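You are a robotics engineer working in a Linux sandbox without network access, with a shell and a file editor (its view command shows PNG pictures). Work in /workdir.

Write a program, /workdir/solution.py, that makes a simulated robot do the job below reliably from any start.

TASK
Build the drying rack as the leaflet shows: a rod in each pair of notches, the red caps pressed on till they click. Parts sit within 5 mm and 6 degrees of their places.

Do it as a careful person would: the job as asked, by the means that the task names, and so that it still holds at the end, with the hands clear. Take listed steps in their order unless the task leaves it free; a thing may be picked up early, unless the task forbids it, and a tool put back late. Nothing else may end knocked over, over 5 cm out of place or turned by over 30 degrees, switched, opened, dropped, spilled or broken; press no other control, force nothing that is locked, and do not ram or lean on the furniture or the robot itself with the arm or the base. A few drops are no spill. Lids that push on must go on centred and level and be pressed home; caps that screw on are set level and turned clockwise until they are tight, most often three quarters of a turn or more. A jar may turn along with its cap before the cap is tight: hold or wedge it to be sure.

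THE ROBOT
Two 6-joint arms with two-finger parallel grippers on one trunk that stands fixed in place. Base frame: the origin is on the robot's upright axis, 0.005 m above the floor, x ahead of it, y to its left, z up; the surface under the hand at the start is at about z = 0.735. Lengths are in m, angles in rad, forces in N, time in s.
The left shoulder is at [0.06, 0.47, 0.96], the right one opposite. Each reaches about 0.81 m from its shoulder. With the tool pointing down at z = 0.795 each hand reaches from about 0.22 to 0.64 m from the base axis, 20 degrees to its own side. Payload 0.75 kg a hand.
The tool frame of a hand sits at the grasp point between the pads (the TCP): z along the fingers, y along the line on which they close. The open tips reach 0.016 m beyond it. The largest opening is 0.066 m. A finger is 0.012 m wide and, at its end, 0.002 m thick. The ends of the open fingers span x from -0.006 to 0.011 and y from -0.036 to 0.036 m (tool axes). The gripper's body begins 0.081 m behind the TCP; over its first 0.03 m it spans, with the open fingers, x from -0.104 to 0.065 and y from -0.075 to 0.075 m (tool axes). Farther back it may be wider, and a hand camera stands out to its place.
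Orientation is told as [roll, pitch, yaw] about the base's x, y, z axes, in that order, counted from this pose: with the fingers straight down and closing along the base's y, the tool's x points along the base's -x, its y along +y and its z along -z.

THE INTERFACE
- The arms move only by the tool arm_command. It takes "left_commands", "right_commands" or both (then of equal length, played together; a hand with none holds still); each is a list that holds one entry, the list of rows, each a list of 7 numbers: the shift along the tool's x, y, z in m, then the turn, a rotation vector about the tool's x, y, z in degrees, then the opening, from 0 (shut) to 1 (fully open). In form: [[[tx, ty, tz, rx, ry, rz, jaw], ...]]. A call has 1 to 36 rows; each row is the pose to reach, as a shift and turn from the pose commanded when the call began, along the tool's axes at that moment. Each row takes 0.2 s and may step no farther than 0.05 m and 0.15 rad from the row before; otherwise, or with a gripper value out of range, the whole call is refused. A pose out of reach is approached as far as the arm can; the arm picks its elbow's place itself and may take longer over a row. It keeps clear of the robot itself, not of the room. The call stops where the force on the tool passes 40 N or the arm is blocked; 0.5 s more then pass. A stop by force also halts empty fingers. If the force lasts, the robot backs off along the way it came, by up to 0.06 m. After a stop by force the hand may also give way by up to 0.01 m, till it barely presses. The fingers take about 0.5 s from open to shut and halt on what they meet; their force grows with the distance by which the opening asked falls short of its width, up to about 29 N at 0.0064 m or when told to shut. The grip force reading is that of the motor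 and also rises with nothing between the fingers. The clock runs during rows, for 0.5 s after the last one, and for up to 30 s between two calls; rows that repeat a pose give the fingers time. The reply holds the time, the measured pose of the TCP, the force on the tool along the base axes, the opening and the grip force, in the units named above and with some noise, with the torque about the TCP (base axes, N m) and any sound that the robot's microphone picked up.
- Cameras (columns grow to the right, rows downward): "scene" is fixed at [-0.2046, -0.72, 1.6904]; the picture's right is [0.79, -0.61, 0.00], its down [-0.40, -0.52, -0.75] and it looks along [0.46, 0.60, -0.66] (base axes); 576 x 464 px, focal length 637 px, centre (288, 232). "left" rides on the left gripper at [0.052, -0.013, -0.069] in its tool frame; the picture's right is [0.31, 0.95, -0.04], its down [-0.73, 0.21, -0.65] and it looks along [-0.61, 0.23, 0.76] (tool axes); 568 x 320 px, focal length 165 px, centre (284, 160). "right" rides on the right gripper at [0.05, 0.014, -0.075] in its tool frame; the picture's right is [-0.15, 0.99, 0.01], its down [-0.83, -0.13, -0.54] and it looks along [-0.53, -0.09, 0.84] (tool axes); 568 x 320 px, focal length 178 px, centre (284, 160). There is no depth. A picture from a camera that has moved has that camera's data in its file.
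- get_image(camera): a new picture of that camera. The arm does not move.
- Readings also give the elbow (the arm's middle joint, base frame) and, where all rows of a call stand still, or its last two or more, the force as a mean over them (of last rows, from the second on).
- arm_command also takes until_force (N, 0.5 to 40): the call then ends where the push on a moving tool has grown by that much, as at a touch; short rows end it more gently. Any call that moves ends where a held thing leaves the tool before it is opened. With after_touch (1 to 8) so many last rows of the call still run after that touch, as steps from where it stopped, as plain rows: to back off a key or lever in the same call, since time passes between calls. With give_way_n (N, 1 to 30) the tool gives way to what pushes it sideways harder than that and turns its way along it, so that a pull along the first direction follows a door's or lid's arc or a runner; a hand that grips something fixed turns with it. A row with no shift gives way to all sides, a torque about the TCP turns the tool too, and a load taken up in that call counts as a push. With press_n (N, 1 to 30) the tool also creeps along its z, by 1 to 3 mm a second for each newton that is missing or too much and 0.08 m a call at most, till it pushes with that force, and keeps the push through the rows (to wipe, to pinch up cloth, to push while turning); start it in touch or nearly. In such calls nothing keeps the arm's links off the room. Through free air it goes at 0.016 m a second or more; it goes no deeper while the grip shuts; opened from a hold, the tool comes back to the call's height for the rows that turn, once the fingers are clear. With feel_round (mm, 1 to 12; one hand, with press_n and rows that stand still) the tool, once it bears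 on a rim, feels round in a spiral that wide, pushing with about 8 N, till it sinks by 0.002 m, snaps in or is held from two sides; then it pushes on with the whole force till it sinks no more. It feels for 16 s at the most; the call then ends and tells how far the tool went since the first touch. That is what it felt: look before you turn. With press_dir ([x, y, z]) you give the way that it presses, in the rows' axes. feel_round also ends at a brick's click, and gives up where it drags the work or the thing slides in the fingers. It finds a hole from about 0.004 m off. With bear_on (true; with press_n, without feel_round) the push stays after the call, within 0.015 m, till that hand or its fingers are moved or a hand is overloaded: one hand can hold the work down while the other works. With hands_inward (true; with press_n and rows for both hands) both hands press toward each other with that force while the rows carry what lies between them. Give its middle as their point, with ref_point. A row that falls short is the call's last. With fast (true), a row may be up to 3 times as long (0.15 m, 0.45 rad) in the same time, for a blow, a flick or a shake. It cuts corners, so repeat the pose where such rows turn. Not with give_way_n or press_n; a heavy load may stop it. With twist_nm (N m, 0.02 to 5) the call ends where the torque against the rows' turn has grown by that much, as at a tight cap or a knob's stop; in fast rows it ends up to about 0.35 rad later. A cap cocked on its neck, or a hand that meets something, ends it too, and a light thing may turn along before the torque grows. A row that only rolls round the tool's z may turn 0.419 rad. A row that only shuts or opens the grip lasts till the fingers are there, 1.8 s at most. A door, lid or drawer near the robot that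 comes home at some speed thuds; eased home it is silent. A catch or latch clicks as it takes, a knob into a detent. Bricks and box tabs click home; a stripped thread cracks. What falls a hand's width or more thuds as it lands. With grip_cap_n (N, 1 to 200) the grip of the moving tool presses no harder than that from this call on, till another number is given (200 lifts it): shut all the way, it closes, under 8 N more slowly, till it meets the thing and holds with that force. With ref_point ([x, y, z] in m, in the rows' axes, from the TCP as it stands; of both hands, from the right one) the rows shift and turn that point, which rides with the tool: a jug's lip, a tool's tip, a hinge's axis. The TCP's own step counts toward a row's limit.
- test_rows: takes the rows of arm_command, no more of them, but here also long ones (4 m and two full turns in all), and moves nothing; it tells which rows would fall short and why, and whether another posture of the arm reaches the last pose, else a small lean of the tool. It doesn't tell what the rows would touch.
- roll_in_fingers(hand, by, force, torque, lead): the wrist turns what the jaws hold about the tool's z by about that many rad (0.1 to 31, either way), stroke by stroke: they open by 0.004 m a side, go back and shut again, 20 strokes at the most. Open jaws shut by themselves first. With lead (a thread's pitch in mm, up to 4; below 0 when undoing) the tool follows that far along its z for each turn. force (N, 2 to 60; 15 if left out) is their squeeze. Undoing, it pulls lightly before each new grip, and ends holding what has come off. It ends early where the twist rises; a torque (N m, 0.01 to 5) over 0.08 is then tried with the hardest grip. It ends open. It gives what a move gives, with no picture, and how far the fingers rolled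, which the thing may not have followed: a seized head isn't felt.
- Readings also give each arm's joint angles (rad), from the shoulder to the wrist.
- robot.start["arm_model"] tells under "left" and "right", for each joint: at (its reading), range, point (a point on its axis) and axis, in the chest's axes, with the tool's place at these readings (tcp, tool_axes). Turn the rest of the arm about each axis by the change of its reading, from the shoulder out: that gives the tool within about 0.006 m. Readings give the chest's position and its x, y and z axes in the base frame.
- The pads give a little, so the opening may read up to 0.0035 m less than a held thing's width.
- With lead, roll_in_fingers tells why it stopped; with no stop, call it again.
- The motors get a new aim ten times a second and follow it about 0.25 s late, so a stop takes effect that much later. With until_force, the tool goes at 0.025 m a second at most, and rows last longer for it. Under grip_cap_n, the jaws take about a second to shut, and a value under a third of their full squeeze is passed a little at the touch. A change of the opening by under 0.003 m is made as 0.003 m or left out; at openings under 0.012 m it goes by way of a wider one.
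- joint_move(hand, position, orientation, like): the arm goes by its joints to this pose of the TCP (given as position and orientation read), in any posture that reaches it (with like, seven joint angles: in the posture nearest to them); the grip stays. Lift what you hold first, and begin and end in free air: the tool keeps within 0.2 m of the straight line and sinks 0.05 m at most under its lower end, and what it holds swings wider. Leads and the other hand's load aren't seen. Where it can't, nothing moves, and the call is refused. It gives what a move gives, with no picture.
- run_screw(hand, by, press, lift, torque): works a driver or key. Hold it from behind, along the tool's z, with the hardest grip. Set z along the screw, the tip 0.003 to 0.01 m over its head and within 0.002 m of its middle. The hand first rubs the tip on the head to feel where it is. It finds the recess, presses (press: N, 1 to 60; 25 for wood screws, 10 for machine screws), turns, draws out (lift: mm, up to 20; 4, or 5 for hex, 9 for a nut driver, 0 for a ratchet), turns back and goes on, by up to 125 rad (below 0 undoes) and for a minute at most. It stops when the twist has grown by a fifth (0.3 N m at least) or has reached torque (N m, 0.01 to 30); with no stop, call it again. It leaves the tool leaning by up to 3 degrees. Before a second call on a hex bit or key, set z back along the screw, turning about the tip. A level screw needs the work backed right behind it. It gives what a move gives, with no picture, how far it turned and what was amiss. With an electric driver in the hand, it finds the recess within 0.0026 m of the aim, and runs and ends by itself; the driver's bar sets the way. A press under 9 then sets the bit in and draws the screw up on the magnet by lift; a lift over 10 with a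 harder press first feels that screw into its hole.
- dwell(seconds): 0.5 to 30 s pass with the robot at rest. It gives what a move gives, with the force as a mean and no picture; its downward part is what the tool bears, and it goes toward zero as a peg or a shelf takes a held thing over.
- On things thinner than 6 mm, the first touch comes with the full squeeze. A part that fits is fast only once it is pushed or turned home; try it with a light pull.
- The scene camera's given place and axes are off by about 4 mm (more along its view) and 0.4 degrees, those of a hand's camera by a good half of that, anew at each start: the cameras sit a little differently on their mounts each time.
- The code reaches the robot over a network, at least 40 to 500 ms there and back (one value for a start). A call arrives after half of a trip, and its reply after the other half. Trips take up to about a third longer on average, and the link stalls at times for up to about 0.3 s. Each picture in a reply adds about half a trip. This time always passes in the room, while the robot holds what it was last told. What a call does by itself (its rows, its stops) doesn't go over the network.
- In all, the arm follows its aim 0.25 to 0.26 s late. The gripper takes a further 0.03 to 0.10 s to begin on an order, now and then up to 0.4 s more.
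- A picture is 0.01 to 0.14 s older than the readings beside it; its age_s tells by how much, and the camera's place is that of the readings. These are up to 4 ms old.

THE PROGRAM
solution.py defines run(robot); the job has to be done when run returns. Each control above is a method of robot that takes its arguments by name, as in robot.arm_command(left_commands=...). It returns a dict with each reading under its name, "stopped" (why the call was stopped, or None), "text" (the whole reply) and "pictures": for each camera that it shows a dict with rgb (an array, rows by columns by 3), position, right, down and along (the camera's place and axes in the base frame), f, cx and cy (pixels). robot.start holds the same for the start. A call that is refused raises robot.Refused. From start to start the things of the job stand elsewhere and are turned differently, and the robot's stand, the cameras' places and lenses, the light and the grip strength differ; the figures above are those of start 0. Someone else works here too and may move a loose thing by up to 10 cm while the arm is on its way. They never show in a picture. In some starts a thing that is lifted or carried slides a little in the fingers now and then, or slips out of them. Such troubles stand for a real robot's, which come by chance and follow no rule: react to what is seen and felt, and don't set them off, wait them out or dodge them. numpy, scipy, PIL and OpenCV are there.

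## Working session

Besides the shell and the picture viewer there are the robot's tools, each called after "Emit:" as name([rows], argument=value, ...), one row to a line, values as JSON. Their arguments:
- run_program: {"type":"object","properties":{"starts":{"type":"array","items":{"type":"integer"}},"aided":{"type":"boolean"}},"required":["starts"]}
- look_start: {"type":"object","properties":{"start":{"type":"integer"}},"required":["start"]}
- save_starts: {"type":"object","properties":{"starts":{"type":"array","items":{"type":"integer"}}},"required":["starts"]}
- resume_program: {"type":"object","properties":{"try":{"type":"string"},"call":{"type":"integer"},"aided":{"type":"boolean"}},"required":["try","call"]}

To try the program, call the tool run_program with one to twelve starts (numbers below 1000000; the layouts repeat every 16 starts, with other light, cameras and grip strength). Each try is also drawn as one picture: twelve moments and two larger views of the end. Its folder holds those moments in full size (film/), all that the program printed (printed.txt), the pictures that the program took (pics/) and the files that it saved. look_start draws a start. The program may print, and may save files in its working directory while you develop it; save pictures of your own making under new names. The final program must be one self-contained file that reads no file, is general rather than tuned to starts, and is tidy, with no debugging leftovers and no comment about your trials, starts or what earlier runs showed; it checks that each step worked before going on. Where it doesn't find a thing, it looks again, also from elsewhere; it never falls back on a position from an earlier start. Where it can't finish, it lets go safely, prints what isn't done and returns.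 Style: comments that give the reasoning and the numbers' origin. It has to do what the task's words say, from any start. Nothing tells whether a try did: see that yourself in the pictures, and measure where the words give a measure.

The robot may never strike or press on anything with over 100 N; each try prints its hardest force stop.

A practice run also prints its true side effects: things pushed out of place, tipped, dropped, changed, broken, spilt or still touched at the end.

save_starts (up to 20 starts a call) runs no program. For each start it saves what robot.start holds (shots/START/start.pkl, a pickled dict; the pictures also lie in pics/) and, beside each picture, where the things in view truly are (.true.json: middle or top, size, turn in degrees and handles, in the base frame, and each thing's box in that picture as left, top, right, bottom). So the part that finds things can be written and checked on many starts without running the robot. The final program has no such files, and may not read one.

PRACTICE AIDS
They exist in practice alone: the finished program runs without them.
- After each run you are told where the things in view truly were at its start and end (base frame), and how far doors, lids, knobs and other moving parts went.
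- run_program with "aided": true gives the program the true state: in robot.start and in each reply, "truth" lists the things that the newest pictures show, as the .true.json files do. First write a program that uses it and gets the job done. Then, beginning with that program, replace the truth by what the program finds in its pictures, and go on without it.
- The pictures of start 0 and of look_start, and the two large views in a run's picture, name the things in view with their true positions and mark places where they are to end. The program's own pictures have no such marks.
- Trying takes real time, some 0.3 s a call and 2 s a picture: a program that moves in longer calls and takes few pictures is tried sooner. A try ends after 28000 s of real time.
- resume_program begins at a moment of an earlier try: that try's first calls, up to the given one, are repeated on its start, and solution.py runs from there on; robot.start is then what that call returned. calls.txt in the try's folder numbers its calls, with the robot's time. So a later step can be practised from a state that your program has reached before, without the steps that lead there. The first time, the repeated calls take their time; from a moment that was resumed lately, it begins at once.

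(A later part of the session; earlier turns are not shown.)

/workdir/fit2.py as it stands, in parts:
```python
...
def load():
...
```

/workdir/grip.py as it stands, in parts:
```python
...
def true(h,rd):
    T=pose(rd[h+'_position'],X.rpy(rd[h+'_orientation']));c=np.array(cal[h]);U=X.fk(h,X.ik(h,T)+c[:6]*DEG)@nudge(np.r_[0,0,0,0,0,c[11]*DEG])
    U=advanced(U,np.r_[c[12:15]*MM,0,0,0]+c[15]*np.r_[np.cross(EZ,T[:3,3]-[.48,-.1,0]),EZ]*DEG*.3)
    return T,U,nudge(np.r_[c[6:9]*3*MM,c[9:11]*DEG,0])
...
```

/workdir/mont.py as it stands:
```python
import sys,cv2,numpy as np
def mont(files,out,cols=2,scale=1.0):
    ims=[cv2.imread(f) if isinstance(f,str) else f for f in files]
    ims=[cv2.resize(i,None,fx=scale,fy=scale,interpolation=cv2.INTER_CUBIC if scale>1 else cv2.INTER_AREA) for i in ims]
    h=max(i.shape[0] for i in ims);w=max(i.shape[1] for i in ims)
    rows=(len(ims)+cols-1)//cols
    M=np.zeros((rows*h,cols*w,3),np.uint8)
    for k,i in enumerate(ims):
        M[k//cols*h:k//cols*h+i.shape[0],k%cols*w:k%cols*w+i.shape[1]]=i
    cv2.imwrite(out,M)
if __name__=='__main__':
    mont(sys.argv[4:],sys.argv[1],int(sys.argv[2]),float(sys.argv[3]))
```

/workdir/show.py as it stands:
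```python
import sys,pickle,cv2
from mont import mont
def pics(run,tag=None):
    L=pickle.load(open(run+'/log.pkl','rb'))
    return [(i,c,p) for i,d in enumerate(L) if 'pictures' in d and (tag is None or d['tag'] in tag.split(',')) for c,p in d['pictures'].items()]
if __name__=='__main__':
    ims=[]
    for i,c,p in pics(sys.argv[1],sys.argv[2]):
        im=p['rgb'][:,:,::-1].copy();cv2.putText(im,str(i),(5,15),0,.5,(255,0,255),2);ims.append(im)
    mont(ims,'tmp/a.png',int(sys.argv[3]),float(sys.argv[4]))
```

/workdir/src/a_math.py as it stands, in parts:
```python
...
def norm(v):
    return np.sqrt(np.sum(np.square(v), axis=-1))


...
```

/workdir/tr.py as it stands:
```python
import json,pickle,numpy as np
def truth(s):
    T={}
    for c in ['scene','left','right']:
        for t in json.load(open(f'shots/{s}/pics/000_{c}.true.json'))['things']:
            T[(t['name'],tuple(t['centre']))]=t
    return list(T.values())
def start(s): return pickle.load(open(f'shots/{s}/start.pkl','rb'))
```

```bash
cd /workdir && cat geo.py && cat fit2.py && cat st.py
```

```text
exec(open('/workdir/src/a_math.py').read())
class Shape:
    """mm units in builder"""
    def __init__(s): s.rows=[];s.cyl=[];s.poly=[]
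    def line(s,a,b,n,tag=0):
        a,b=np.array(a,float),np.array(b,float)
        for t in (np.arange(n)+.5)/n: s.rows.append([*(a+t*(b-a)),*((b-a)/n),0,tag])
    def ring(s,x,y,z,r,n=24,tag=0):
        for t in np.arange(n)*2*np.pi/n:
            c,d=np.cos(t),np.sin(t);k=2*np.pi*r/n
            s.rows.append([x+r*c,y+r*d,z,-d*k,c*k,0,0,tag])
    def tube(s,x,y,z0,z1,r,n,tag=0):
        for t in (np.arange(n)+.5)/n:
            for sd in(-1,1): s.rows.append([x,y,z0+t*(z1-z0),0,0,(z1-z0)/n,sd*r,tag])
        s.cyl.append((x,y,z0,z1,r))
    def block(s,lo,hi): s.poly.append((np.array(lo,float),np.array(hi,float)))
    def done(s): s.A=np.array(s.rows);return s
    def pts(s,c):
        A=s.A;X=A[:,:3].copy();r=A[:,6]
        e=c[:2]-X[:,:2];d=norm(e);e=e/d[:,None];k=np.minimum(abs(r)/d,1)
        X[:,:2]+=abs(r)[:,None]*k[:,None]*e+(r*np.sqrt(1-k*k))[:,None]*np.c_[-e[:,1],e[:,0]]
        return X,A[:,3:6]
    def hides(s,c,X,sh=.25):
        D=X-c;out=np.zeros(len(X),bool)
        with np.errstate(all='ignore'):
            for lo,hi in s.poly:
                a,b=(lo+sh-c)/D,(hi-sh-c)/D
                out|=np.maximum(np.minimum(a,b).max(1),0)<np.minimum(np.maximum(a,b).min(1),1)
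            for x,y,z0,z1,r in s.cyl:
                o=c[:2]-[x,y];aa=(D[:,:2]**2).sum(1);m=-(D[:,:2]@o)/aa;h=np.sqrt(m*m-(o@o-(r-sh)**2)/aa)
                a,b=(z0+sh-c[2])/D[:,2],(z1-sh-c[2])/D[:,2]
                out|=np.maximum(np.maximum(m-h,np.minimum(a,b)),0)<np.minimum(np.minimum(m+h,np.maximum(a,b)),1)
        return out
G0=dict(bl=145,bw=100,bh=12,su=127,sv=82,sr=14,sh=45,hr=7.8,hz=43.5,ml=108,mw=90,mz=12.3,
 rl=94,rw=11,rb=14,rh=22,pitch=32,nb=6.5,nt=8.5,ot=61,ob=63,hx=82,th=8,yh=5,
 pl=196,pr=7,c0=84,c1=88,cr=11,ps=172,pin=4.3,ptr=3,
 dl=150,dr=6,dk=143,dkr=9,
 kr=11,kh=18,kt=8,kc=15)
def base(g):
    s=Shape();l,w,h=g['bl'],g['bw'],g['bh']
    s.block([-l,-w,0],[l,w,h])
    for z in(0.5,h-.5):
        for k in(-1,1):
            s.line([-l+6,k*w,z],[l-6,k*w,z],50,1);s.line([k*l,-w+6,z],[k*l,w-6,z],35,1)
    for k in(-1,1):
        s.line([-g['ml'],k*g['mw'],g['mz']],[g['ml'],k*g['mw'],g['mz']],50,2);s.line([k*g['ml'],-g['mw'],g['mz']],[k*g['ml'],g['mw'],g['mz']],45,2)
        for j in(-1,1):
            x,y=k*g['su'],j*g['sv']
            s.tube(x,y,h,g['sh'],g['sr'],10,3);s.ring(x,y,g['sh'],g['sr'],32,4);s.ring(x,y,g['sh'],g['hr'],24,5)
    return s.done()
def rail(g,hole):
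    s=Shape();l,w,b,h=g['rl'],g['rw'],g['rb'],g['rh']
    pr=[(-l,0,0),(-l,b,5),(-g['ob'],b,12),(-g['ot'],h,3)]
    for k in(-1.5,-.5,.5,1.5):
        x=k*g['pitch'];pr+=[(x-g['nt'],h,1 if k<-1 else 6),(x-g['nb'],b,3),(x+g['nb'],b,5),(x+g['nt'],h,3)]
    pr+=[(g['ot'],h,1),(g['ob'],b,3),(l,b,12),(l,0,5),(-l,0,70)]
    for i,((x0,z0,_),(x1,z1,n)) in enumerate(zip(pr,pr[1:])):
        for y in(-w,w): s.line([x0,y,z0],[x1,y,z1],n,1)
        s.line([x1,-w,z1],[x1,w,z1],8,2)
    s.block([-l,-w,0],[l,w,b])
    for i in range(3,20,4): s.block([pr[i][0],-w,b-1],[pr[i+1][0],w,h])
    for k in(-1,1): s.ring(k*g['hx'],0,b,g[hole],24,3)
    return s.done()
def post(g):
    s=Shape()
    s.tube(0,0,1,g['c0']-2,g['pr'],30,1);s.tube(0,0,g['c0'],g['c1'],g['cr'],2,2);s.tube(0,0,g['c1'],g['ps'],g['pr'],30,1);s.tube(0,0,g['ps']+1,g['pl']-3,g['pin'],8,3)
    s.ring(0,0,0.3,g['pr']-.5,20,4);s.ring(0,0,g['c0'],g['cr'],24,5);s.ring(0,0,g['c1'],g['cr'],24,5);s.ring(0,0,g['ps'],g['pr']-.3,20,6);s.ring(0,0,g['pl'],g['ptr'],10,7)
    s.cyl+=[(0,0,0.3,g['ps'],g['pr']-.5),(0,0,1,g['pl'],g['ptr'])]
    return s.done()
def rod(g):
    s=Shape();s.tube(0,0,-g['dk'],g['dk'],g['dr'],80,1)
    for k in(-1,1):
        s.tube(0,0,*sorted([k*g['dk'],k*g['dl']]),g['dkr'],2,2);s.ring(0,0,k*g['dk'],g['dkr'],24,3);s.ring(0,0,k*g['dl'],g['dkr']-1,24,4);s.ring(0,0,k*g['dk'],g['dr'],16,5)
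    return s.done()
def cap(g):
    s=Shape();s.tube(0,0,0,g['kc'],g['kr'],6,1);s.ring(0,0,0,g['kr'],32,2);s.ring(0,0,g['kc'],g['kr'],32,3);s.ring(0,0,g['kh'],g['kt'],24,4);s.cyl.append((0,0,0,g['kh'],g['kt']))
    return s.done()
def shapes(g): return dict(base=base(g),teal=rail(g,'th'),yellow=rail(g,'yh'),post=post(g),rod=rod(g),cap=cap(g))
def campose(p):
    R=np.c_[p['right'],p['down'],p['along']];u,_,v=np.linalg.svd(R);return pose(p['position'],u@v)
def proj(p,C,X):
    Y=(X-C[:3,3])@C[:3,:3];return Y[:,:2]/Y[:,2:]*p['f']+[p['cx']-.5,p['cy']-.5],Y[:,2]
def prep(p):
    im=p['rgb'].astype(np.float32)
    p['im']=cv2.GaussianBlur(im,(0,0),.6)@np.float32([[.33,1,.5],[.33,-1,.5],[.33,0,-1]])
def edges(p,uv,t,D):
    n=np.c_[-t[:,1],t[:,0]];d=np.arange(-D-1,D+1.01,.5)
    prof=0
    for k in(-1,0,1):
        m=(uv[:,None]+k*t[:,None]+d[None,:,None]*n[:,None]).astype(np.float32)
        prof=prof+cv2.remap(p['im'],m[...,0],m[...,1],cv2.INTER_CUBIC,borderMode=cv2.BORDER_REPLICATE)/3
    g=norm(prof[:,2:]-prof[:,:-2]);d=d[2:-2]
    a,b,c=g[:,:-2],g[:,1:-1],g[:,2:]
    pk=(b>=a)&(b>c)&(b>3)
    off=d+.25*(a-c)/np.minimum(a-2*b+c,-1e-6)
    sc=np.where(pk,np.sqrt(b)*np.exp(-off**2/(2*(D/2)**2)),0);k=sc.argmax(1);i=np.arange(len(k))
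    return n,off[i,k],np.where(sc[i,k]>0,b[i,k],0)
def visible(p,C,objs,SH,k):
    out=[]
    for kind,T in objs:
        c=apply(inv(T),C[:3,3])/k/MM;X,t=SH[kind].pts(c);W=apply(T,X*k*MM)
        uv,z=proj(p,C,W);uv2,_=proj(p,C,apply(T,(X+.1*t)*k*MM));tt=(uv2-uv)*10
        H,Wd=p['rgb'].shape[:2]
        ok=(z>.02)&(uv[:,0]>3)&(uv[:,0]<Wd-4)&(uv[:,1]>3)&(uv[:,1]<H-4)
        i=np.flatnonzero(ok)
        if 'mask' in p: i=i[~p['mask'][uv[i,1].astype(int),uv[i,0].astype(int)]]
        for k2,T2 in objs:
            if len(i): I=inv(T2);i=i[~SH[k2].hides(apply(I,C[:3,3])/k/MM,apply(I,W[i])/k/MM)]
        out.append((i,W[i],uv[i],unit(tt[i]),norm(tt[i])))
    return out
def draw(p,V,z=3):
    im=cv2.resize(p['rgb'][:,:,::-1],None,fx=z,fy=z,interpolation=cv2.INTER_CUBIC)
    for i,W,uv,t,l in V:
        for u in (uv+.5)*z-.5: cv2.circle(im,(int(round(u[0])),int(round(u[1]))),1 if z>3 else 0,(255,0,200),-1)
    return im
from geo import *
from show import pics,mont
import pickle,os,sys,time
k=.307/.29
np.set_printoptions(precision=1,suppress=True,linewidth=200)
def load():
    P=[]
    for run in('runs/004_start3','runs/002_start3'):
        L=pickle.load(open(run+'/log.pkl','rb'))
        for i,c,p in pics(run,'pic,base,tray,rods,sock'):
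            if c=='scene' and i>3: continue
            j=i
            while 't' not in L[j]: j-=1
            p.update(cam=c,id=i,rd=L[j]);prep(p);p['C']=campose(p);P.append(p)
    for c in HANDS:
        m=np.percentile([p['rgb'].max(2) for p in P if p['cam']==c],75,axis=0)<105
        m=cv2.dilate(m.astype(np.uint8),np.ones((9,9)))>0
        m[200:]=True
        for p in P:
            if p['cam']==c: p['mask']=m
    return P
def omaps(p):
    im=p['im'];gx=cv2.Sobel(im,-1,1,0)/8;gy=cv2.Sobel(im,-1,0,1)/8
    a,b,c=(gx*gx).sum(2),(gx*gy).sum(2),(gy*gy).sum(2)
    th=.5*np.arctan2(2*b,a-c);m=np.sqrt(a+c);m=m/(m+12)
    return [m*np.cos(th-j*np.pi/8)**8 for j in range(8)]
def coarse(p,objs,SH):
    V=visible(p,p['C'],objs,SH,k);W,uv,t,l=[np.concatenate([v[j] for v in V]) for j in(1,2,3,4)]
    rng=np.random.default_rng(0);i=rng.choice(len(W),500,p=np.minimum(l,4)/np.minimum(l,4).sum());W,uv,t=W[i],uv[i],t[i]
    J=np.stack([(proj(p,p['C']@nudge(e*.01),W)[0]-uv)*100 for e in np.diag([.005]*3+[.035]*3)])
    ch=np.round(np.arctan2(t[:,0],-t[:,1])/np.pi*8).astype(int)%8
    O=omaps(p);Z=rng.normal(size=(4000,6))
    for sg,sp in((3,.5),(2.5,.35),(2,.25),(1.5,.15),(1,.08),(.7,.04)):
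        M=np.stack([cv2.GaussianBlur(o,(0,0),sg)-cv2.GaussianBlur(o,(0,0),3*sg+2) for o in O])*sg
        U=np.rint(uv+np.tensordot(Z,J,1)).astype(int)
        s=M[ch,U[...,1].clip(0,M.shape[1]-1),U[...,0].clip(0,M.shape[2]-1)].mean(1)
        B=Z[np.argsort(-s)[:60]];Z=np.repeat(B,40,0)+.6*(B[rng.integers(60,size=2400)]-B[rng.integers(60,size=2400)])*rng.random((2400,1))+rng.normal(size=(2400,6))*sp*.4
    p['C']=p['C']@nudge(B[0]*([.005]*3+[.035]*3))
def step(P,objs,g,D,free,fobj=True):
    SH=shapes(g);dS={n:shapes({**g,n:g[n]+.01}) for n in free}
    N=6*len(P)+6*len(objs)+len(free);H=np.zeros((N,N));b=np.zeros(N);res=[]
    for ip,p in enumerate(P):
        V=visible(p,p['C'],objs,SH,k);p['V']=V;rr=[]
        for io,((kind,T),(i,W,uv,t,l)) in enumerate(zip(objs,V)):
            if len(i)<3: continue
            n,off,st=edges(p,uv,t,D)
            gW=np.stack([((proj(p,p['C'],W+e*1e-5)[0]-uv)*n).sum(1)/1e-5 for e in np.eye(3)],1)
            w=np.minimum(l/2,1)*st/(st+10)/(1+(off/(D/5))**2)**1.5
            c=apply(inv(T),p['C'][:3,3])/k/MM;X0=SH[kind].pts(c)[0][i]
            Jg=[(((dS[m][kind].pts(c)[0][i]-X0)*100*k*MM)@T[:3,:3].T*gW).sum(1) for m in free]
            J=np.column_stack([-gW,-np.cross(W-p['C'][:3,3],gW),gW,np.cross(W-T[:3,3],gW)]+Jg)
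            ix=np.r_[6*ip:6*ip+6,6*len(P)+6*io:6*len(P)+6*io+6,N-len(free):N]
            H[np.ix_(ix,ix)]+=J.T@(J*w[:,None]);b[ix]+=J.T@(w*off);rr.append(np.c_[off,st,np.minimum(l/2,1)])
        rr=np.concatenate(rr);p['sup']=np.average((abs(rr[:,0])<.7)&(rr[:,1]>0),weights=rr[:,2])
    pr=[1/.01**2]*3+[1/.1**2]*3;pr=pr*len(P)
    for io,(kind,T) in enumerate(objs):
        pr+=[1e16]*6 if io==0 or not fobj else [1e5,1e5,1e16 if kind in('cap','teal','yellow') else 1e6,1e12,1e12,1e2]
    pr+=[.3]*len(free)
    d=np.linalg.solve(H+np.diag(pr),b)
    for ip,p in enumerate(P): p['C']=advanced(p['C'],d[6*ip:6*ip+6]);p['H']=H[6*ip:6*ip+6,6*ip:6*ip+6]
    for io,(kind,T) in enumerate(objs): objs[io]=(kind,advanced(T,d[6*len(P)+6*io:][:6]))
    for j,m in enumerate(free): g[m]+=d[N-len(free)+j]
if __name__=='__main__':
    P=load();objs=pickle.load(open('tmp/objs.pkl','rb'));g=dict(G0)
    for rnd in range(2):
        for p in P: p['C']=campose(p);coarse(p,objs,shapes(g)) if p['cam']!='scene' else 0
        for D in(6,5,4): step(P,objs,g,D,[],False)
        for D in(6,6,5,5,4,4,3,3,3,2,2,2): step(P,objs,g,D,list(g))
        print({m:round(float(v),1) for m,v in g.items()});print([round(float(p['sup']),2) for p in P])
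    pickle.dump((P,objs,g),open('tmp/fit.pkl','wb'))
    for kind,T in objs: print(kind,T[:3,3]*1e3)
from geo import *
import pickle,explib as X
from tr import *
from mont import mont
np.set_printoptions(precision=2,suppress=True,linewidth=200)
L=pickle.load(open('runs/004_start3/log.pkl','rb'))[:138]+pickle.load(open('runs/005_start3/log.pkl','rb'))[:91]
A=[];B=[];G=[]
for d in L:
    if 't' not in d: continue
    h='right';T=pose(d[h+'_position'],X.rpy(d[h+'_orientation']));q=X.ik(h,T);qc=X.ik(h,d['cmd'][h])
    if q is None or qc is None or q[4]<.4: continue
    J=np.stack([gap(X.fk(h,q),X.fk(h,q+e*1e-5))*1e5 for e in np.eye(6)],1)
    A.append(q-qc);B.append(J.T@np.r_[d[h+'_wrist_force'],d[h+'_moment']]);G.append(J[2,1])
A=np.array(A);B=np.array(B);G=np.array(G)
for i in range(6):
    M=np.c_[A[:,i],np.ones(len(A))];c=np.linalg.lstsq(M,B[:,i],rcond=None)[0];print(i,c,np.std(B[:,i]-M@c),np.std(B[:,i]),np.percentile(A[:,i]/DEG,[2,15,50,85,98]))
print(A[-2:]/DEG,B[-2:])
ims=[]
for s in [16,1,2,3,4,5,6,7,8,9,10,11,12,13,14,15]:
    p=start(s)['pictures']['scene'];z=truth(s)[0]['foot_top_z'][0]
    y,x=np.meshgrid(np.arange(.8,-.8,-.0035),np.arange(1.0,0.05,-.0035));W=np.stack([x,y,0*x+z],-1)
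    uv=proj(p,campose(p),W.reshape(-1,3))[0].reshape(x.shape+(2,)).astype(np.float32)
    im=cv2.remap(p['rgb'],uv[...,0],uv[...,1],cv2.INTER_LINEAR)[...,::-1].copy()
    for sy in(-.47,.47): cv2.circle(im,(int((.8-sy)/.0035),int(.94/.0035)),int(.62/.0035),(255,0,255))
    c=np.array(p['position']);Q=np.array([[.21,.6,.833],[.21,-.6,.833]]);Q=c+(Q-c)*(z-c[2])/(.833-c[2])
    cv2.line(im,*[(int((.8-a[1])/.0035),int((1-a[0])/.0035)) for a in Q],(0,0,255))
    cv2.putText(im,str(s),(5,15),0,.5,(255,0,255),2);ims.append(im)
mont(ims,'tmp/a.png',4)
```

View /workdir/start0/pics/000_scene.png

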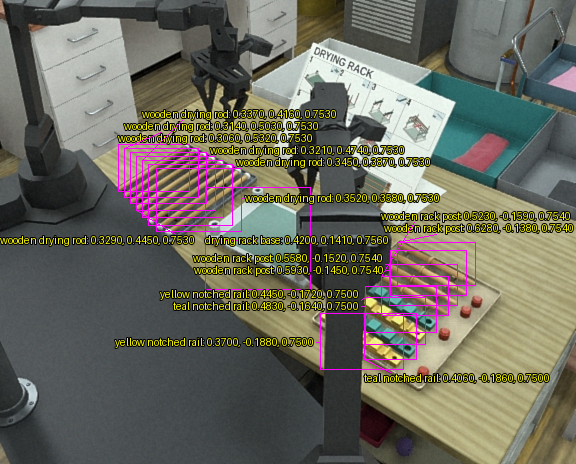

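```bash
cd /workdir && export OMP_NUM_THREADS=1 && python st.py >/dev/null && cp tmp/a.png tmp/layouts.png && python show.py runs/004_start3 base,tray,rods 3 0.9 && python -c "
import json
print(json.dumps(json.load(open('shots/3/pics/000_scene.true.json')))[:3000])
"
```

```text
{"time_s": 0.0, "things": [{"name": "drying rack base", "centre": [0.481, -0.098, 0.772], "size": [0.307, 0.212, 0.048], "yaw": -97.0, "tilt": 0, "foot_top_z": [0.748, 0.796], "box": [195, 143, 360, 296]}, {"name": "wooden rack post", "centre": [0.631, -0.426, 0.769], "size": [0.023, 0.023, 0.208], "yaw": 174.0, "tilt": 90, "foot_top_z": [0.756, 0.782], "box": [292, 57, 357, 109]}, {"name": "wooden rack post", "centre": [0.591, -0.422, 0.769], "size": [0.023, 0.023, 0.208], "yaw": 174.0, "tilt": 90, "foot_top_z": [0.756, 0.782], "box": [303, 68, 369, 120]}, {"name": "wooden rack post", "centre": [0.551, -0.417, 0.769], "size": [0.023, 0.023, 0.208], "yaw": 174.0, "tilt": 90, "foot_top_z": [0.756, 0.782], "box": [314, 79, 380, 132]}, {"name": "wooden rack post", "centre": [0.511, -0.413, 0.769], "size": [0.023, 0.023, 0.208], "yaw": 174.0, "tilt": 90, "foot_top_z": [0.756, 0.782], "box": [326, 92, 387, 143]}, {"name": "teal notched rail", "centre": [0.467, -0.405, 0.765], "size": [0.023, 0.199, 0.023], "yaw": 174.0, "tilt": 0, "foot_top_z": [0.753, 0.777], "box": [337, 111, 394, 161]}, {"name": "teal notched rail", "centre": [0.424, -0.4, 0.765], "size": [0.023, 0.199, 0.023], "yaw": -6.0, "tilt": 0, "foot_top_z": [0.753, 0.777], "box": [349, 117, 418, 173]}, {"name": "wooden drying rod", "centre": [0.536, 0.343, 0.768], "size": [0.019, 0.019, 0.318], "yaw": 86.0, "tilt": 90, "foot_top_z": [0.759, 0.777], "box": [63, 289, 162, 409]}, {"name": "wooden drying rod", "centre": [0.534, 0.309, 0.768],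 "size": [0.019, 0.019, 0.318], "yaw": -94.0, "tilt": 90, "foot_top_z": [0.759, 0.777], "box": [76, 279, 175, 396]}, {"name": "wooden drying rod", "centre": [0.532, 0.275, 0.768], "size": [0.019, 0.019, 0.318], "yaw": -94.0, "tilt": 90, "foot_top_z": [0.759, 0.777], "box": [89, 268, 188, 384]}, {"name": "wooden drying rod", "centre": [0.529, 0.241, 0.768], "size": [0.019, 0.019, 0.318], "yaw": -94.0, "tilt": 90, "foot_top_z": [0.759, 0.777], "box": [102, 258, 201, 372]}, {"name": "yellow notched rail", "centre": [0.337, -0.403, 0.765], "size": [0.023, 0.199, 0.023], "yaw": 178.0, "tilt": 0, "foot_top_z": [0.753, 0.777], "box": [381, 134, 446, 198]}, {"name": "yellow notched rail", "centre": [0.38, -0.404, 0.765], "size": [0.023, 0.199, 0.023], "yaw": -4.0, "tilt": 0, "foot_top_z": [0.753, 0.777], "box": [366, 123, 433, 185]}, {"name": "wooden drying rod", "centre": [0.527, 0.208, 0.768], "size": [0.019, 0.019, 0.318], "yaw": -94.0, "tilt": 90, "foot_top_z": [0.759, 0.777], "box": [114, 247, 214, 361]}, {"name": "wooden drying rod", "centre": [0.525, 0.174, 0.768], "size": [0.019, 0.019, 0.318], "yaw": -94.0, "tilt": 90, "foot_top_z": [0.759, 0.777], "box": [127, 237, 226, 349]}, {"name": "wooden drying rod", "centre": [0.522, 0.14, 0.768], "size": [0.019, 0.019, 0.318], "yaw": -94.0, "tilt": 90, "foot_top_z": [0.759, 0.777], "box": [139, 227, 238, 337]}]}
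```

View /workdir/tmp/layouts.png

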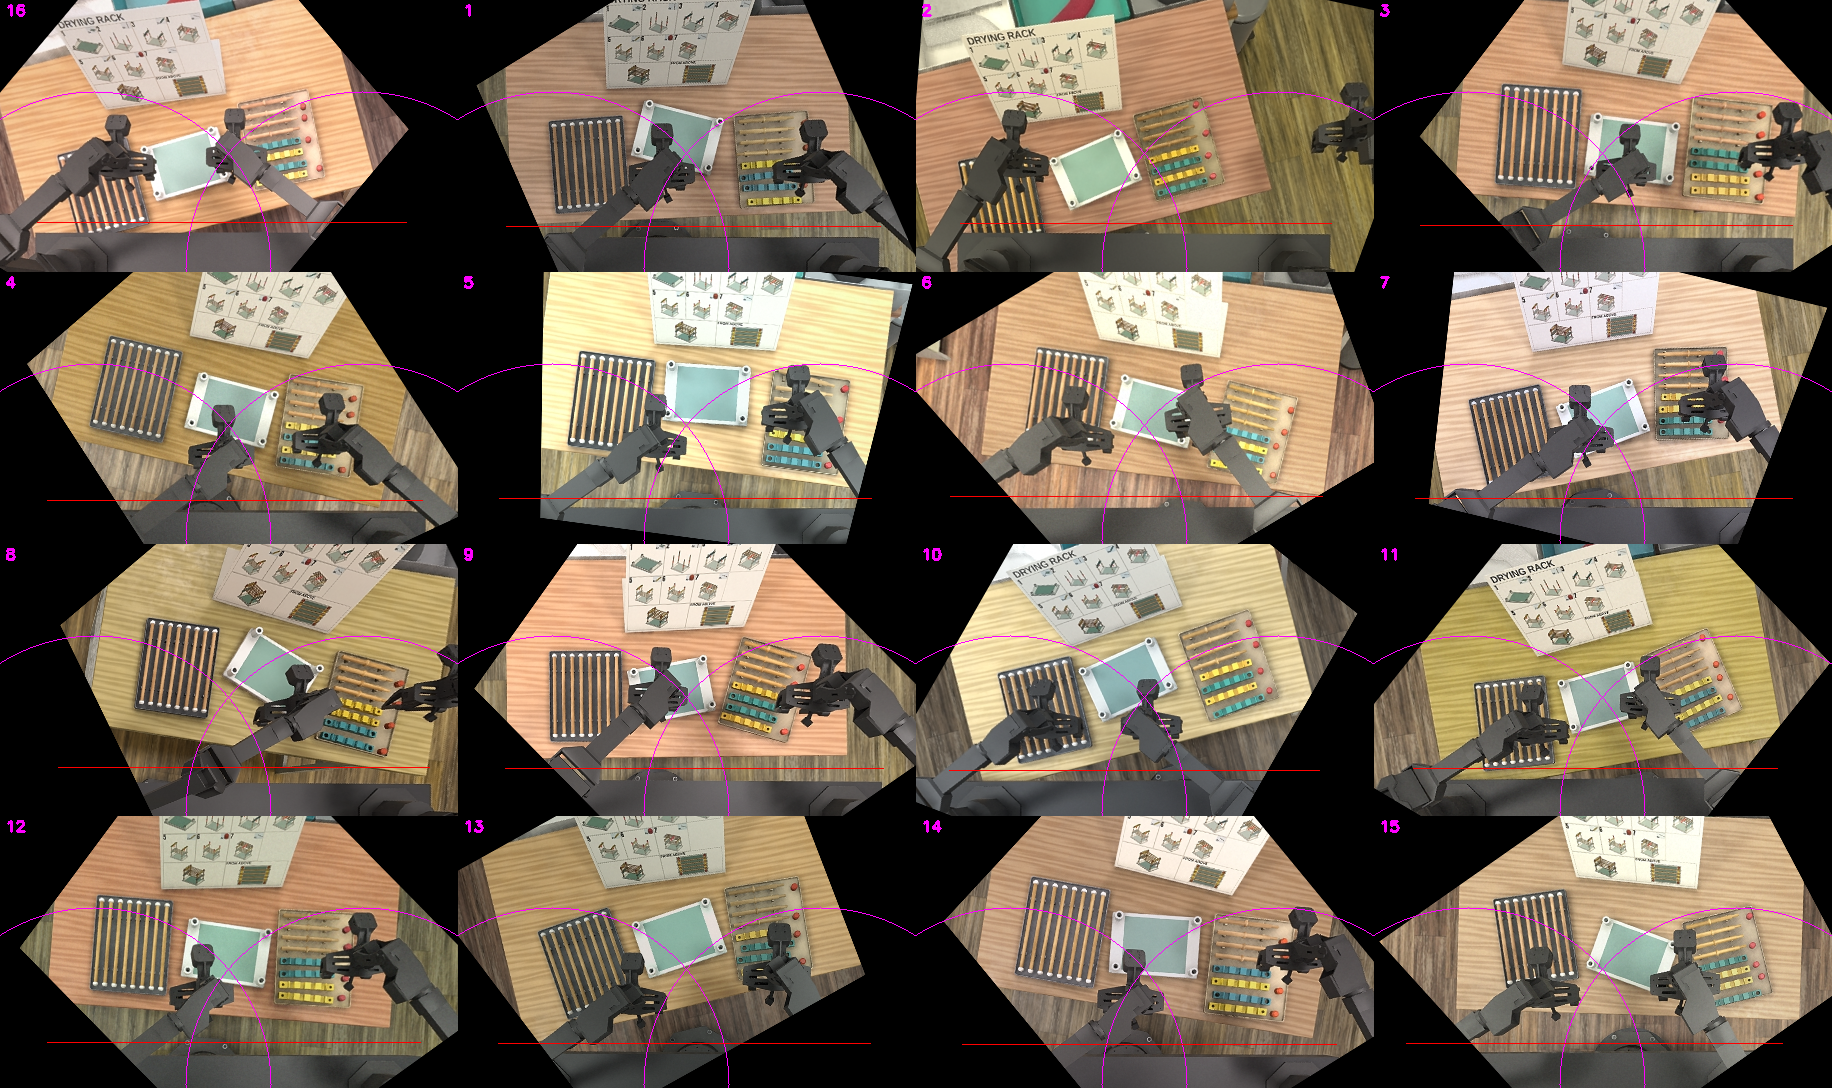

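View /workdir/tmp/a.png

```text
read_image /workdir/tmp/a.png failed: ret.returncode=1, ret.stderr=b'convert: the picture is 1533x4608 pixels; each side may be at most 4096\n'
```

```bash
cd /workdir && export OMP_NUM_THREADS=1 && python -c "
from show import *
P=pics('runs/004_start3','base,tray,rods,sock')
print(len(P))
ims=[]
for i,c,p in P[::3]:
    im=p['rgb'][:,:,::-1].copy();cv2.putText(im,str(i)+c,(5,15),0,.5,(255,0,255),2);ims.append(im)
mont(ims[:18],'tmp/a.png',3,1)
"; python - <<'E'
import sys
sys.path.insert(0,'/workdir')
import os;os.chdir('/workdir')
from tr import *
for s in range(16):
    T=truth(s)
    b=[t for t in T if 'base' in t['name']][0]
    k=b['size'][0]/.29
    a=np.radians(b['yaw']);c=np.array(b['centre'][:2]);u=np.array([np.cos(a),np.sin(a)]);v=np.array([-u[1],u[0]])
    S=[c+k*(i*.125*u+j*.082*v) for i in(1,-1) for j in(-1,1)]
    print(s,'k %.3f'%k,b['centre'],b['yaw'],'R:',[round(float(np.linalg.norm(p-[.06,-.47])),2) for p in S],'L:',[round(float(np.linalg.norm(p-[.06,.47])),2) for p in S])
E
```

```text
49
0 k 0.938 [0.42, 0.141, 0.756] -74.0 R: [0.57, 0.7, 0.75, 0.85] L: [0.56, 0.63, 0.35, 0.45]
1 k 0.979 [0.519, 0.03, 0.761] -104.0 R: [0.53, 0.62, 0.76, 0.82] L: [0.64, 0.77, 0.51, 0.66]
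2 k 0.941 [0.399, 0.166, 0.763] -66.0 R: [0.59, 0.72, 0.75, 0.86] L: [0.54, 0.59, 0.32, 0.4]
3 k 1.059 [0.481, -0.098, 0.772] -97.0 R: [0.41, 0.54, 0.62, 0.72] L: [0.76, 0.86, 0.55, 0.69]
4 k 0.983 [0.518, -0.002, 0.76] -105.0 R: [0.51, 0.6, 0.73, 0.8] L: [0.67, 0.79, 0.53, 0.68]
5 k 1.007 [0.567, -0.063, 0.768] -94.0 R: [0.51, 0.64, 0.69, 0.8] L: [0.77, 0.88, 0.59, 0.73]
6 k 0.938 [0.505, -0.047, 0.769] -105.0 R: [0.47, 0.57, 0.69, 0.75] L: [0.7, 0.81, 0.56, 0.69]
7 k 0.955 [0.478, -0.004, 0.755] -69.0 R: [0.51, 0.66, 0.63, 0.75] L: [0.73, 0.77, 0.49, 0.56]
8 k 0.959 [0.561, -0.143, 0.764] -122.0 R: [0.46, 0.54, 0.68, 0.74] L: [0.77, 0.91, 0.68, 0.84]
9 k 0.959 [0.49, 0.055, 0.755] -79.0 R: [0.54, 0.68, 0.71, 0.82] L: [0.66, 0.74, 0.45, 0.56]
10 k 0.990 [0.526, 0.051, 0.753] -66.0 R: [0.58, 0.74, 0.69, 0.83] L: [0.72, 0.77, 0.48, 0.56]
11 k 0.941 [0.46, 0.0, 0.77] -75.0 R: [0.49, 0.63, 0.64, 0.75] L: [0.7, 0.76, 0.48, 0.56]
12 k 0.997 [0.524, 0.003, 0.765] -98.0 R: [0.51, 0.63, 0.73, 0.81] L: [0.68, 0.8, 0.52, 0.66]
13 k 0.979 [0.566, 0.029, 0.769] -71.0 R: [0.59, 0.74, 0.71, 0.84] L: [0.75, 0.82, 0.53, 0.62]
14 k 1.045 [0.549, -0.03, 0.765] -94.0 R: [0.51, 0.64, 0.71, 0.81] L: [0.74, 0.85, 0.55, 0.69]
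15 k 0.948 [0.504, -0.119, 0.755] -110.0 R: [0.42, 0.52, 0.64, 0.71] L: [0.75, 0.87, 0.61, 0.75]
```

View /workdir/tmp/a.png

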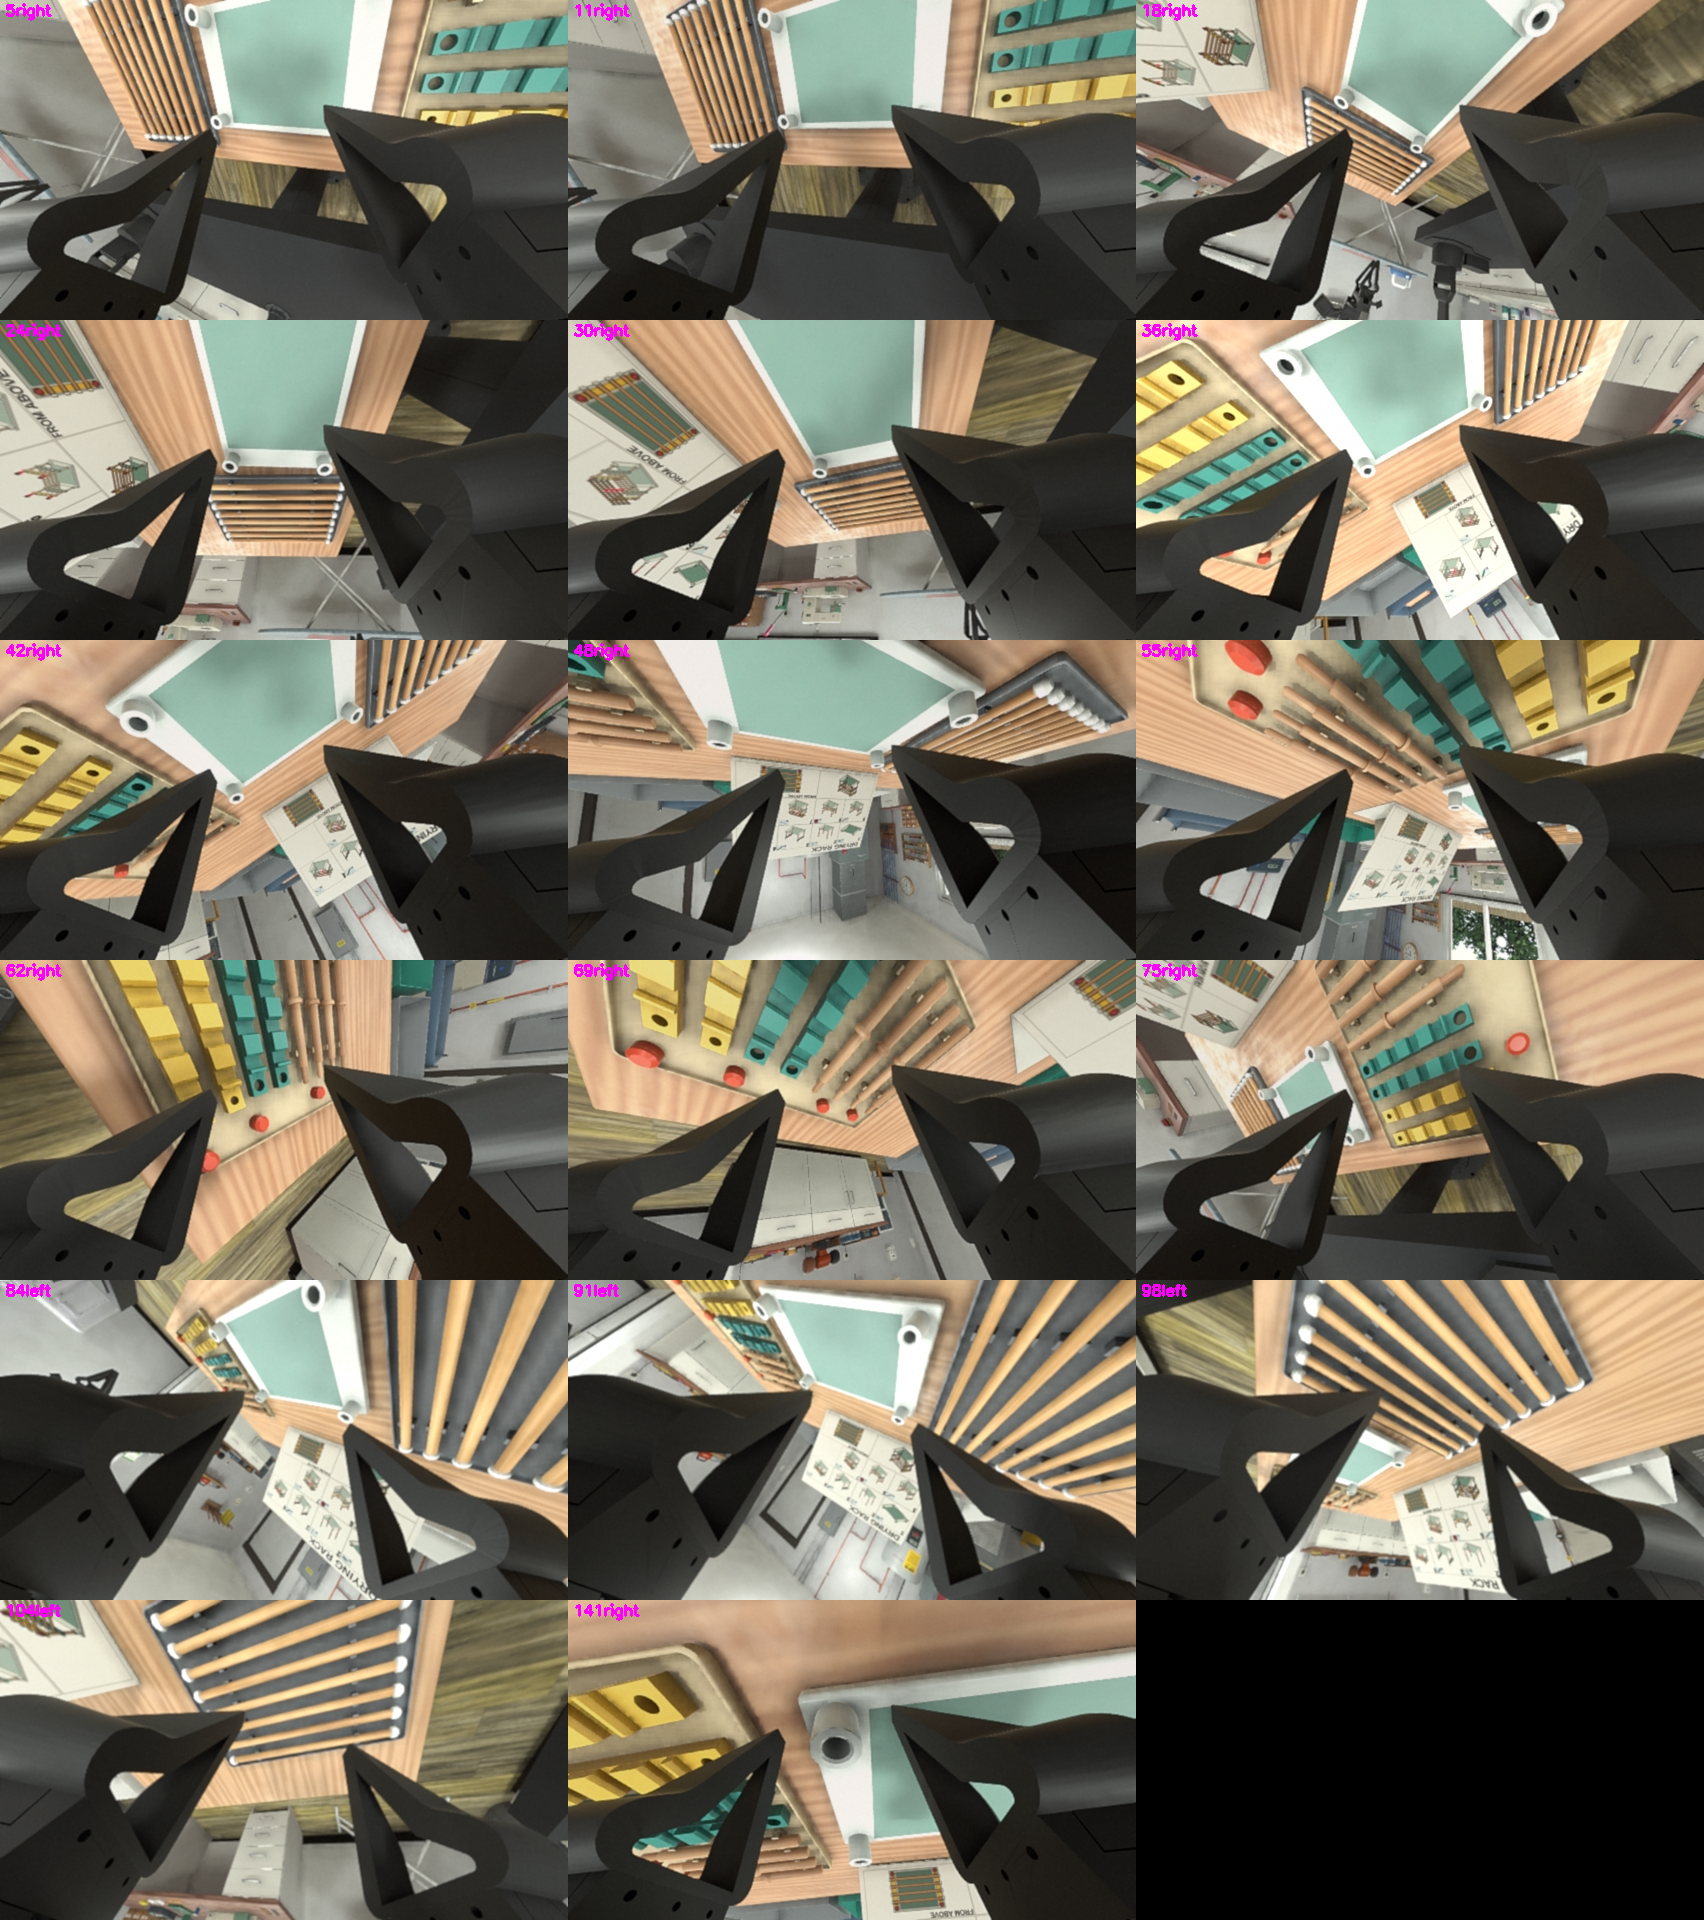

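```bash
cd /workdir && export OMP_NUM_THREADS=1 && cat fit5.py && python fit5.py; python - <<'E'
from tr import *
s=start(3)
p=s['pictures']['left']
print({k:v for k,v in p.items() if k!='rgb'})
print({k:v for k,v in s.items() if k not in('pictures','text')})
E
```

```text
from fit2 import *
import explib as X
np.set_printoptions(precision=2)
P,objs,g=pickle.load(open('tmp/fit3.pkl','rb'))
def skew(v): return np.cross(np.eye(3),v)
for h in('right','left'):
  rows=pickle.load(open(f'tmp/rows_{h}.pkl','rb'));Q=[p for p in P if p['cam']==h]
  for use in(['tool'],['off','tool'],['off','tool','world'],['off','tool','world','grav'],['off','tool','world','grav','fric'],['off','tool','world','grav','sgn'],['off','tool','world','grav','gain']):
    A=[];y=[];Wt=[]
    for (q,T,e,J,M),p in zip(rows,Q):
        R=T[:3,:3];tau=J.T@np.r_[p['rd'][h+'_wrist_force'],p['rd'][h+'_moment']]
        Jw=J[:3]+np.cross(J[3:].T,-.12*R[:,2]).T
        B=dict(off=J*DEG,tool=np.block([[R*MM*3,0*R],[0*R,R*DEG]]),world=np.c_[np.eye(6)[:,:3]*MM,np.r_[np.cross(EZ,T[:3,3]-[.48,-.1,0]),EZ]*DEG*.3,np.r_[T[:3,3]-[.48,-.1,.75],0,0,0]*.003],grav=(J*Jw[2])[:,1:5]*DEG*[2,3,5,5],fric=J*tau*DEG*.3,sgn=J*np.sign(tau)*DEG*.3,gain=J*(q-[.5,.3,1.5,0,1,0])*.01)
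        A.append(np.hstack([B[u] for u in use]));y.append(e)
        S=np.linalg.inv(p['H']);G=np.eye(6);G[:3,3:]=-skew(T[:3,3]-p['C'][:3,3]);S=G@S@G.T+np.diag([.3e-3**2]*3+[(.07*DEG)**2]*3)
        Wt.append(np.linalg.cholesky(np.linalg.inv(S)).T)
    A=np.array(A);y=np.array(y);Wt=np.array(Wt);a=(Wt@A).reshape(-1,A.shape[2]);b=(Wt@y[...,None]).ravel()
    x=np.linalg.solve(a.T@a+np.eye(A.shape[2]),a.T@b);r=y-A@x
    print(h,use,'chi %.2f'%np.std(b-a@x),'rms',r[:,:3].std(0)*1e3,r[:,3:].std(0)/DEG,'\n    ',x)
right ['tool'] chi 11.19 rms [2.53 3.25 1.59] [0.9  0.82 0.61] 
     [-0.26  0.43 -0.93 -0.15 -0.3   1.58]
right ['off', 'tool'] chi 3.47 rms [1.13 2.04 1.34] [0.14 0.14 0.09] 
     [ 0.46 -0.8   1.23 -0.2  -2.28  1.02 -0.24  0.3  -0.51 -0.11  0.12  1.05]
right ['off', 'tool', 'world'] chi 0.87 rms [0.44 0.41 0.45] [0.08 0.1  0.05] 
     [ 0.6  -0.19  0.16 -0.23 -2.04  0.83 -0.54  0.49  0.2  -0.05  0.23  1.06 -4.49 -3.35  0.19 -1.1   1.07]
right ['off', 'tool', 'world', 'grav'] chi 0.83 rms [0.42 0.4  0.46] [0.08 0.1  0.04] 
     [ 0.6  -0.09  0.23 -0.23 -2.03  0.83 -0.55  0.49  0.29 -0.05  0.24  1.06 -4.76 -3.59  0.62 -1.11  0.82  0.06  0.18 -0.56 -0.26]
right ['off', 'tool', 'world', 'grav', 'fric'] chi 0.81 rms [0.42 0.39 0.45] [0.07 0.09 0.04] 
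     [ 0.59 -0.09  0.32 -0.22 -2.03  0.83 -0.56  0.5   0.27 -0.06  0.23  1.04 -4.68 -3.52  0.54 -1.11  0.87  0.07  0.27 -0.58 -0.32 -0.05  0.02  0.05  0.03  0.07  0.12]
right ['off', 'tool', 'world', 'grav', 'sgn'] chi 0.81 rms [0.41 0.39 0.44] [0.07 0.09 0.05] 
     [ 0.59 -0.09  0.36 -0.22 -2.03  0.83 -0.56  0.5   0.26 -0.06  0.23  1.05 -4.68 -3.52  0.54 -1.1   0.86  0.07  0.31 -0.57 -0.28  0.01  0.03  0.05 -0.01  0.03  0.01]
right ['off', 'tool', 'world', 'grav', 'gain'] chi 0.81 rms [0.42 0.35 0.46] [0.07 0.1  0.05] 
     [ 0.59  0.36  0.1  -0.22 -2.07  0.82 -0.54  0.48  0.26 -0.06  0.23  1.05 -4.35 -3.2   0.52 -1.15  1.18  0.64 -0.12 -0.41 -0.17 -0.04  0.43 -0.13 -0.04  0.04 -0.02]
left ['tool'] chi 5.79 rms [2.14 1.54 1.31] [0.49 0.52 0.38] 
     [ 0.48 -1.8  -1.14  0.25 -0.21  2.09]
left ['off', 'tool'] chi 1.97 rms [0.99 1.68 0.77] [0.25 0.19 0.07] 
     [-0.03 -0.47  0.28  0.9  -0.41 -1.23  0.26 -1.39 -0.29 -0.18  0.02  1.23]
left ['off', 'tool', 'world'] chi 1.03 rms [0.8  0.92 0.39] [0.23 0.19 0.06] 
     [-0.03 -0.06 -0.38  0.89 -0.31 -1.36  0.11 -1.31 -0.39 -0.12  0.11  1.39 -1.44  1.45 -1.19  1.08  1.07]
left ['off', 'tool', 'world', 'grav'] chi 0.99 rms [0.77 0.9  0.44] [0.23 0.18 0.07] 
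     [-0.05 -0.29 -0.51  0.93 -0.34 -1.37  0.14 -1.32 -0.2  -0.11  0.09  1.41 -1.23  1.16 -0.95  1.1   1.22 -0.13 -0.29 -0.47 -0.14]
left ['off', 'tool', 'world', 'grav', 'fric'] chi 0.94 rms [0.77 0.85 0.4 ] [0.24 0.18 0.07] 
     [-0.05 -0.3  -0.39  0.93 -0.36 -1.37  0.15 -1.32 -0.17 -0.12  0.1   1.41 -1.16  1.07 -1.03  1.09  1.29 -0.12 -0.17 -0.29 -0.41 -0.07 -0.13  0.14  0.33 -0.01  0.09]
left ['off', 'tool', 'world', 'grav', 'sgn'] chi 0.96 rms [0.77 0.86 0.43] [0.23 0.18 0.06] 
     [-0.05 -0.29 -0.47  0.93 -0.35 -1.37  0.14 -1.32 -0.19 -0.11  0.09  1.42 -1.16  1.06 -1.05  1.11  1.32 -0.11 -0.26 -0.4  -0.32 -0.   -0.01  0.09  0.01 -0.02  0.04]
left ['off', 'tool', 'world', 'grav', 'gain'] chi 0.91 rms [0.65 0.85 0.46] [0.24 0.18 0.07] 
     [-0.07 -0.21 -0.17  0.94 -0.43 -1.39  0.15 -1.29 -0.19 -0.08  0.08  1.43 -0.59  0.29 -1.25  1.12  1.64  0.15 -0.23 -0.47  0.07  0.1  -0.25 -0.52  0.01 -0.28  0.03]
{'position': array([ 0.3047, -0.0226,  1.0348]), 'right': array([-0.2752,  0.96  , -0.0528]), 'down': array([0.7698, 0.2529, 0.586 ]), 'along': array([ 0.5759,  0.1206, -0.8086]), 'f': 163.4, 'cx': 284.0, 'cy': 160.0, 'age_s': 0.115}
{'stopped': None, 't': 0.0, 'left_position': [0.3513, -0.0114, 0.9612], 'left_orientation': [0.017, 0.011, -0.005], 'left_wrist_force': [-0.3, 1.0, -0.1], 'left_moment': [-0.01, 0.01, -0.01], 'left_opening': 0.066, 'left_grip_force': 0.0, 'left_joint angles': [1.026, 0.911, 0.0, 0.443, 0.0, 1.806, 1.021], 'left_elbow': [0.2021, 0.236, 1.0972], 'right_position': [0.3841, -0.3646, 1.0116], 'right_orientation': [-0.005, 0.014, 0.002], 'right_wrist_force': [0.8, 0.2, -0.3], 'right_moment': [0.0, 0.01, 0.0], 'right_opening': 0.066, 'right_grip_force': 0.0, 'right_joint angles': [0.316, -0.037, 0.0, 1.778, 0.0, 1.415, 0.312], 'right_elbow': [0.1059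, -0.4551, 1.2619], 'chest position': [0.0001, -0.0001, 0.96], 'chest axes': [[1.0, 0.0, 0.0], [0.0, 1.0, 0.0], [0.0, 0.0, 1.0]], 'arm_model': {'left': {'at': [1.0266, 0.91176, 0.00017, 0.44296, 0.00087, 1.80694, 1.02067], 'range': [[-3.05433, 3.05433], [-1.81514, 1.22173], [0.0, 0.0], [0.03491, 3.10669], [-3.05433, 3.05433], [-1.8326, 2.19911], [-3.05433, 3.05433]], 'point': [[0.06, 0.47, -0.048], [0.06, 0.47, 0.0], [0.06, 0.47, 0.0], [0.2017, 0.2359, 0.1366], [0.3028, 0.0688, 0.1795], [0.3534, -0.0148, 0.201], [0.3522, -0.013, 0.0962]], 'axis': [[0.0, 0.0, -1.0], [0.8555, 0.5178, 0.0], [0.0, 0.0, 0.0], [0.8555, 0.5178, 0.0], [-0.5057, 0.8356, -0.2144], [0.8556, 0.5176, -0.0008], [0.0111, -0.0168, 0.9998]], 'slides': [False, False, False, False, False, False, False], 'tcp': [0.3513, -0.0114, 0.0012], 'tool_axes': [[-0.9999, 0.0052, 0.0104], [0.0054, 0.9998, 0.0167], [-0.0103, 0.0168, -0.9998]]}, 'right': {'at': [0.31521, -0.03752, 0.0, 1.77849, -0.00087, 1.41616, 0.31294], 'range': [[-3.05433, 3.05433], [-1.81514, 1.22173], [0.0, 0.0], [0.03491, 3.10669], [-3.05433, 3.05433], [-1.8326, 2.19911], [-3.05433, 3.05433]], 'point': [[0.06, -0.47, -0.0481], [0.06, -0.47, 0.0], [0.06, -0.47, 0.0], [0.1059, -0.455, 0.302], [0.2933, -0.3939, 0.2681], [0.387, -0.3634, 0.2512], [0.3855, -0.364, 0.1465]], 'axis': [[0.0, 0.0, 1.0], [-0.31, 0.9507, 0.0], [0.0, 0.0, 0.0], [-0.31, 0.9507, 0.0], [0.937, 0.3055, -0.1694], [-0.3101, 0.9507, -0.0008], [-0.0146, -0.0057, -0.9999]], 'slides': [False, False, False, False, False, False, False], 'tcp': [0.3842, -0.3645, 0.0515], 'tool_axes': [[-0.9999, -0.0015, 0.0138], [-0.0015, 1.0, -0.0056], [-0.0138, -0.0057, -0.9999]]}}}
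```

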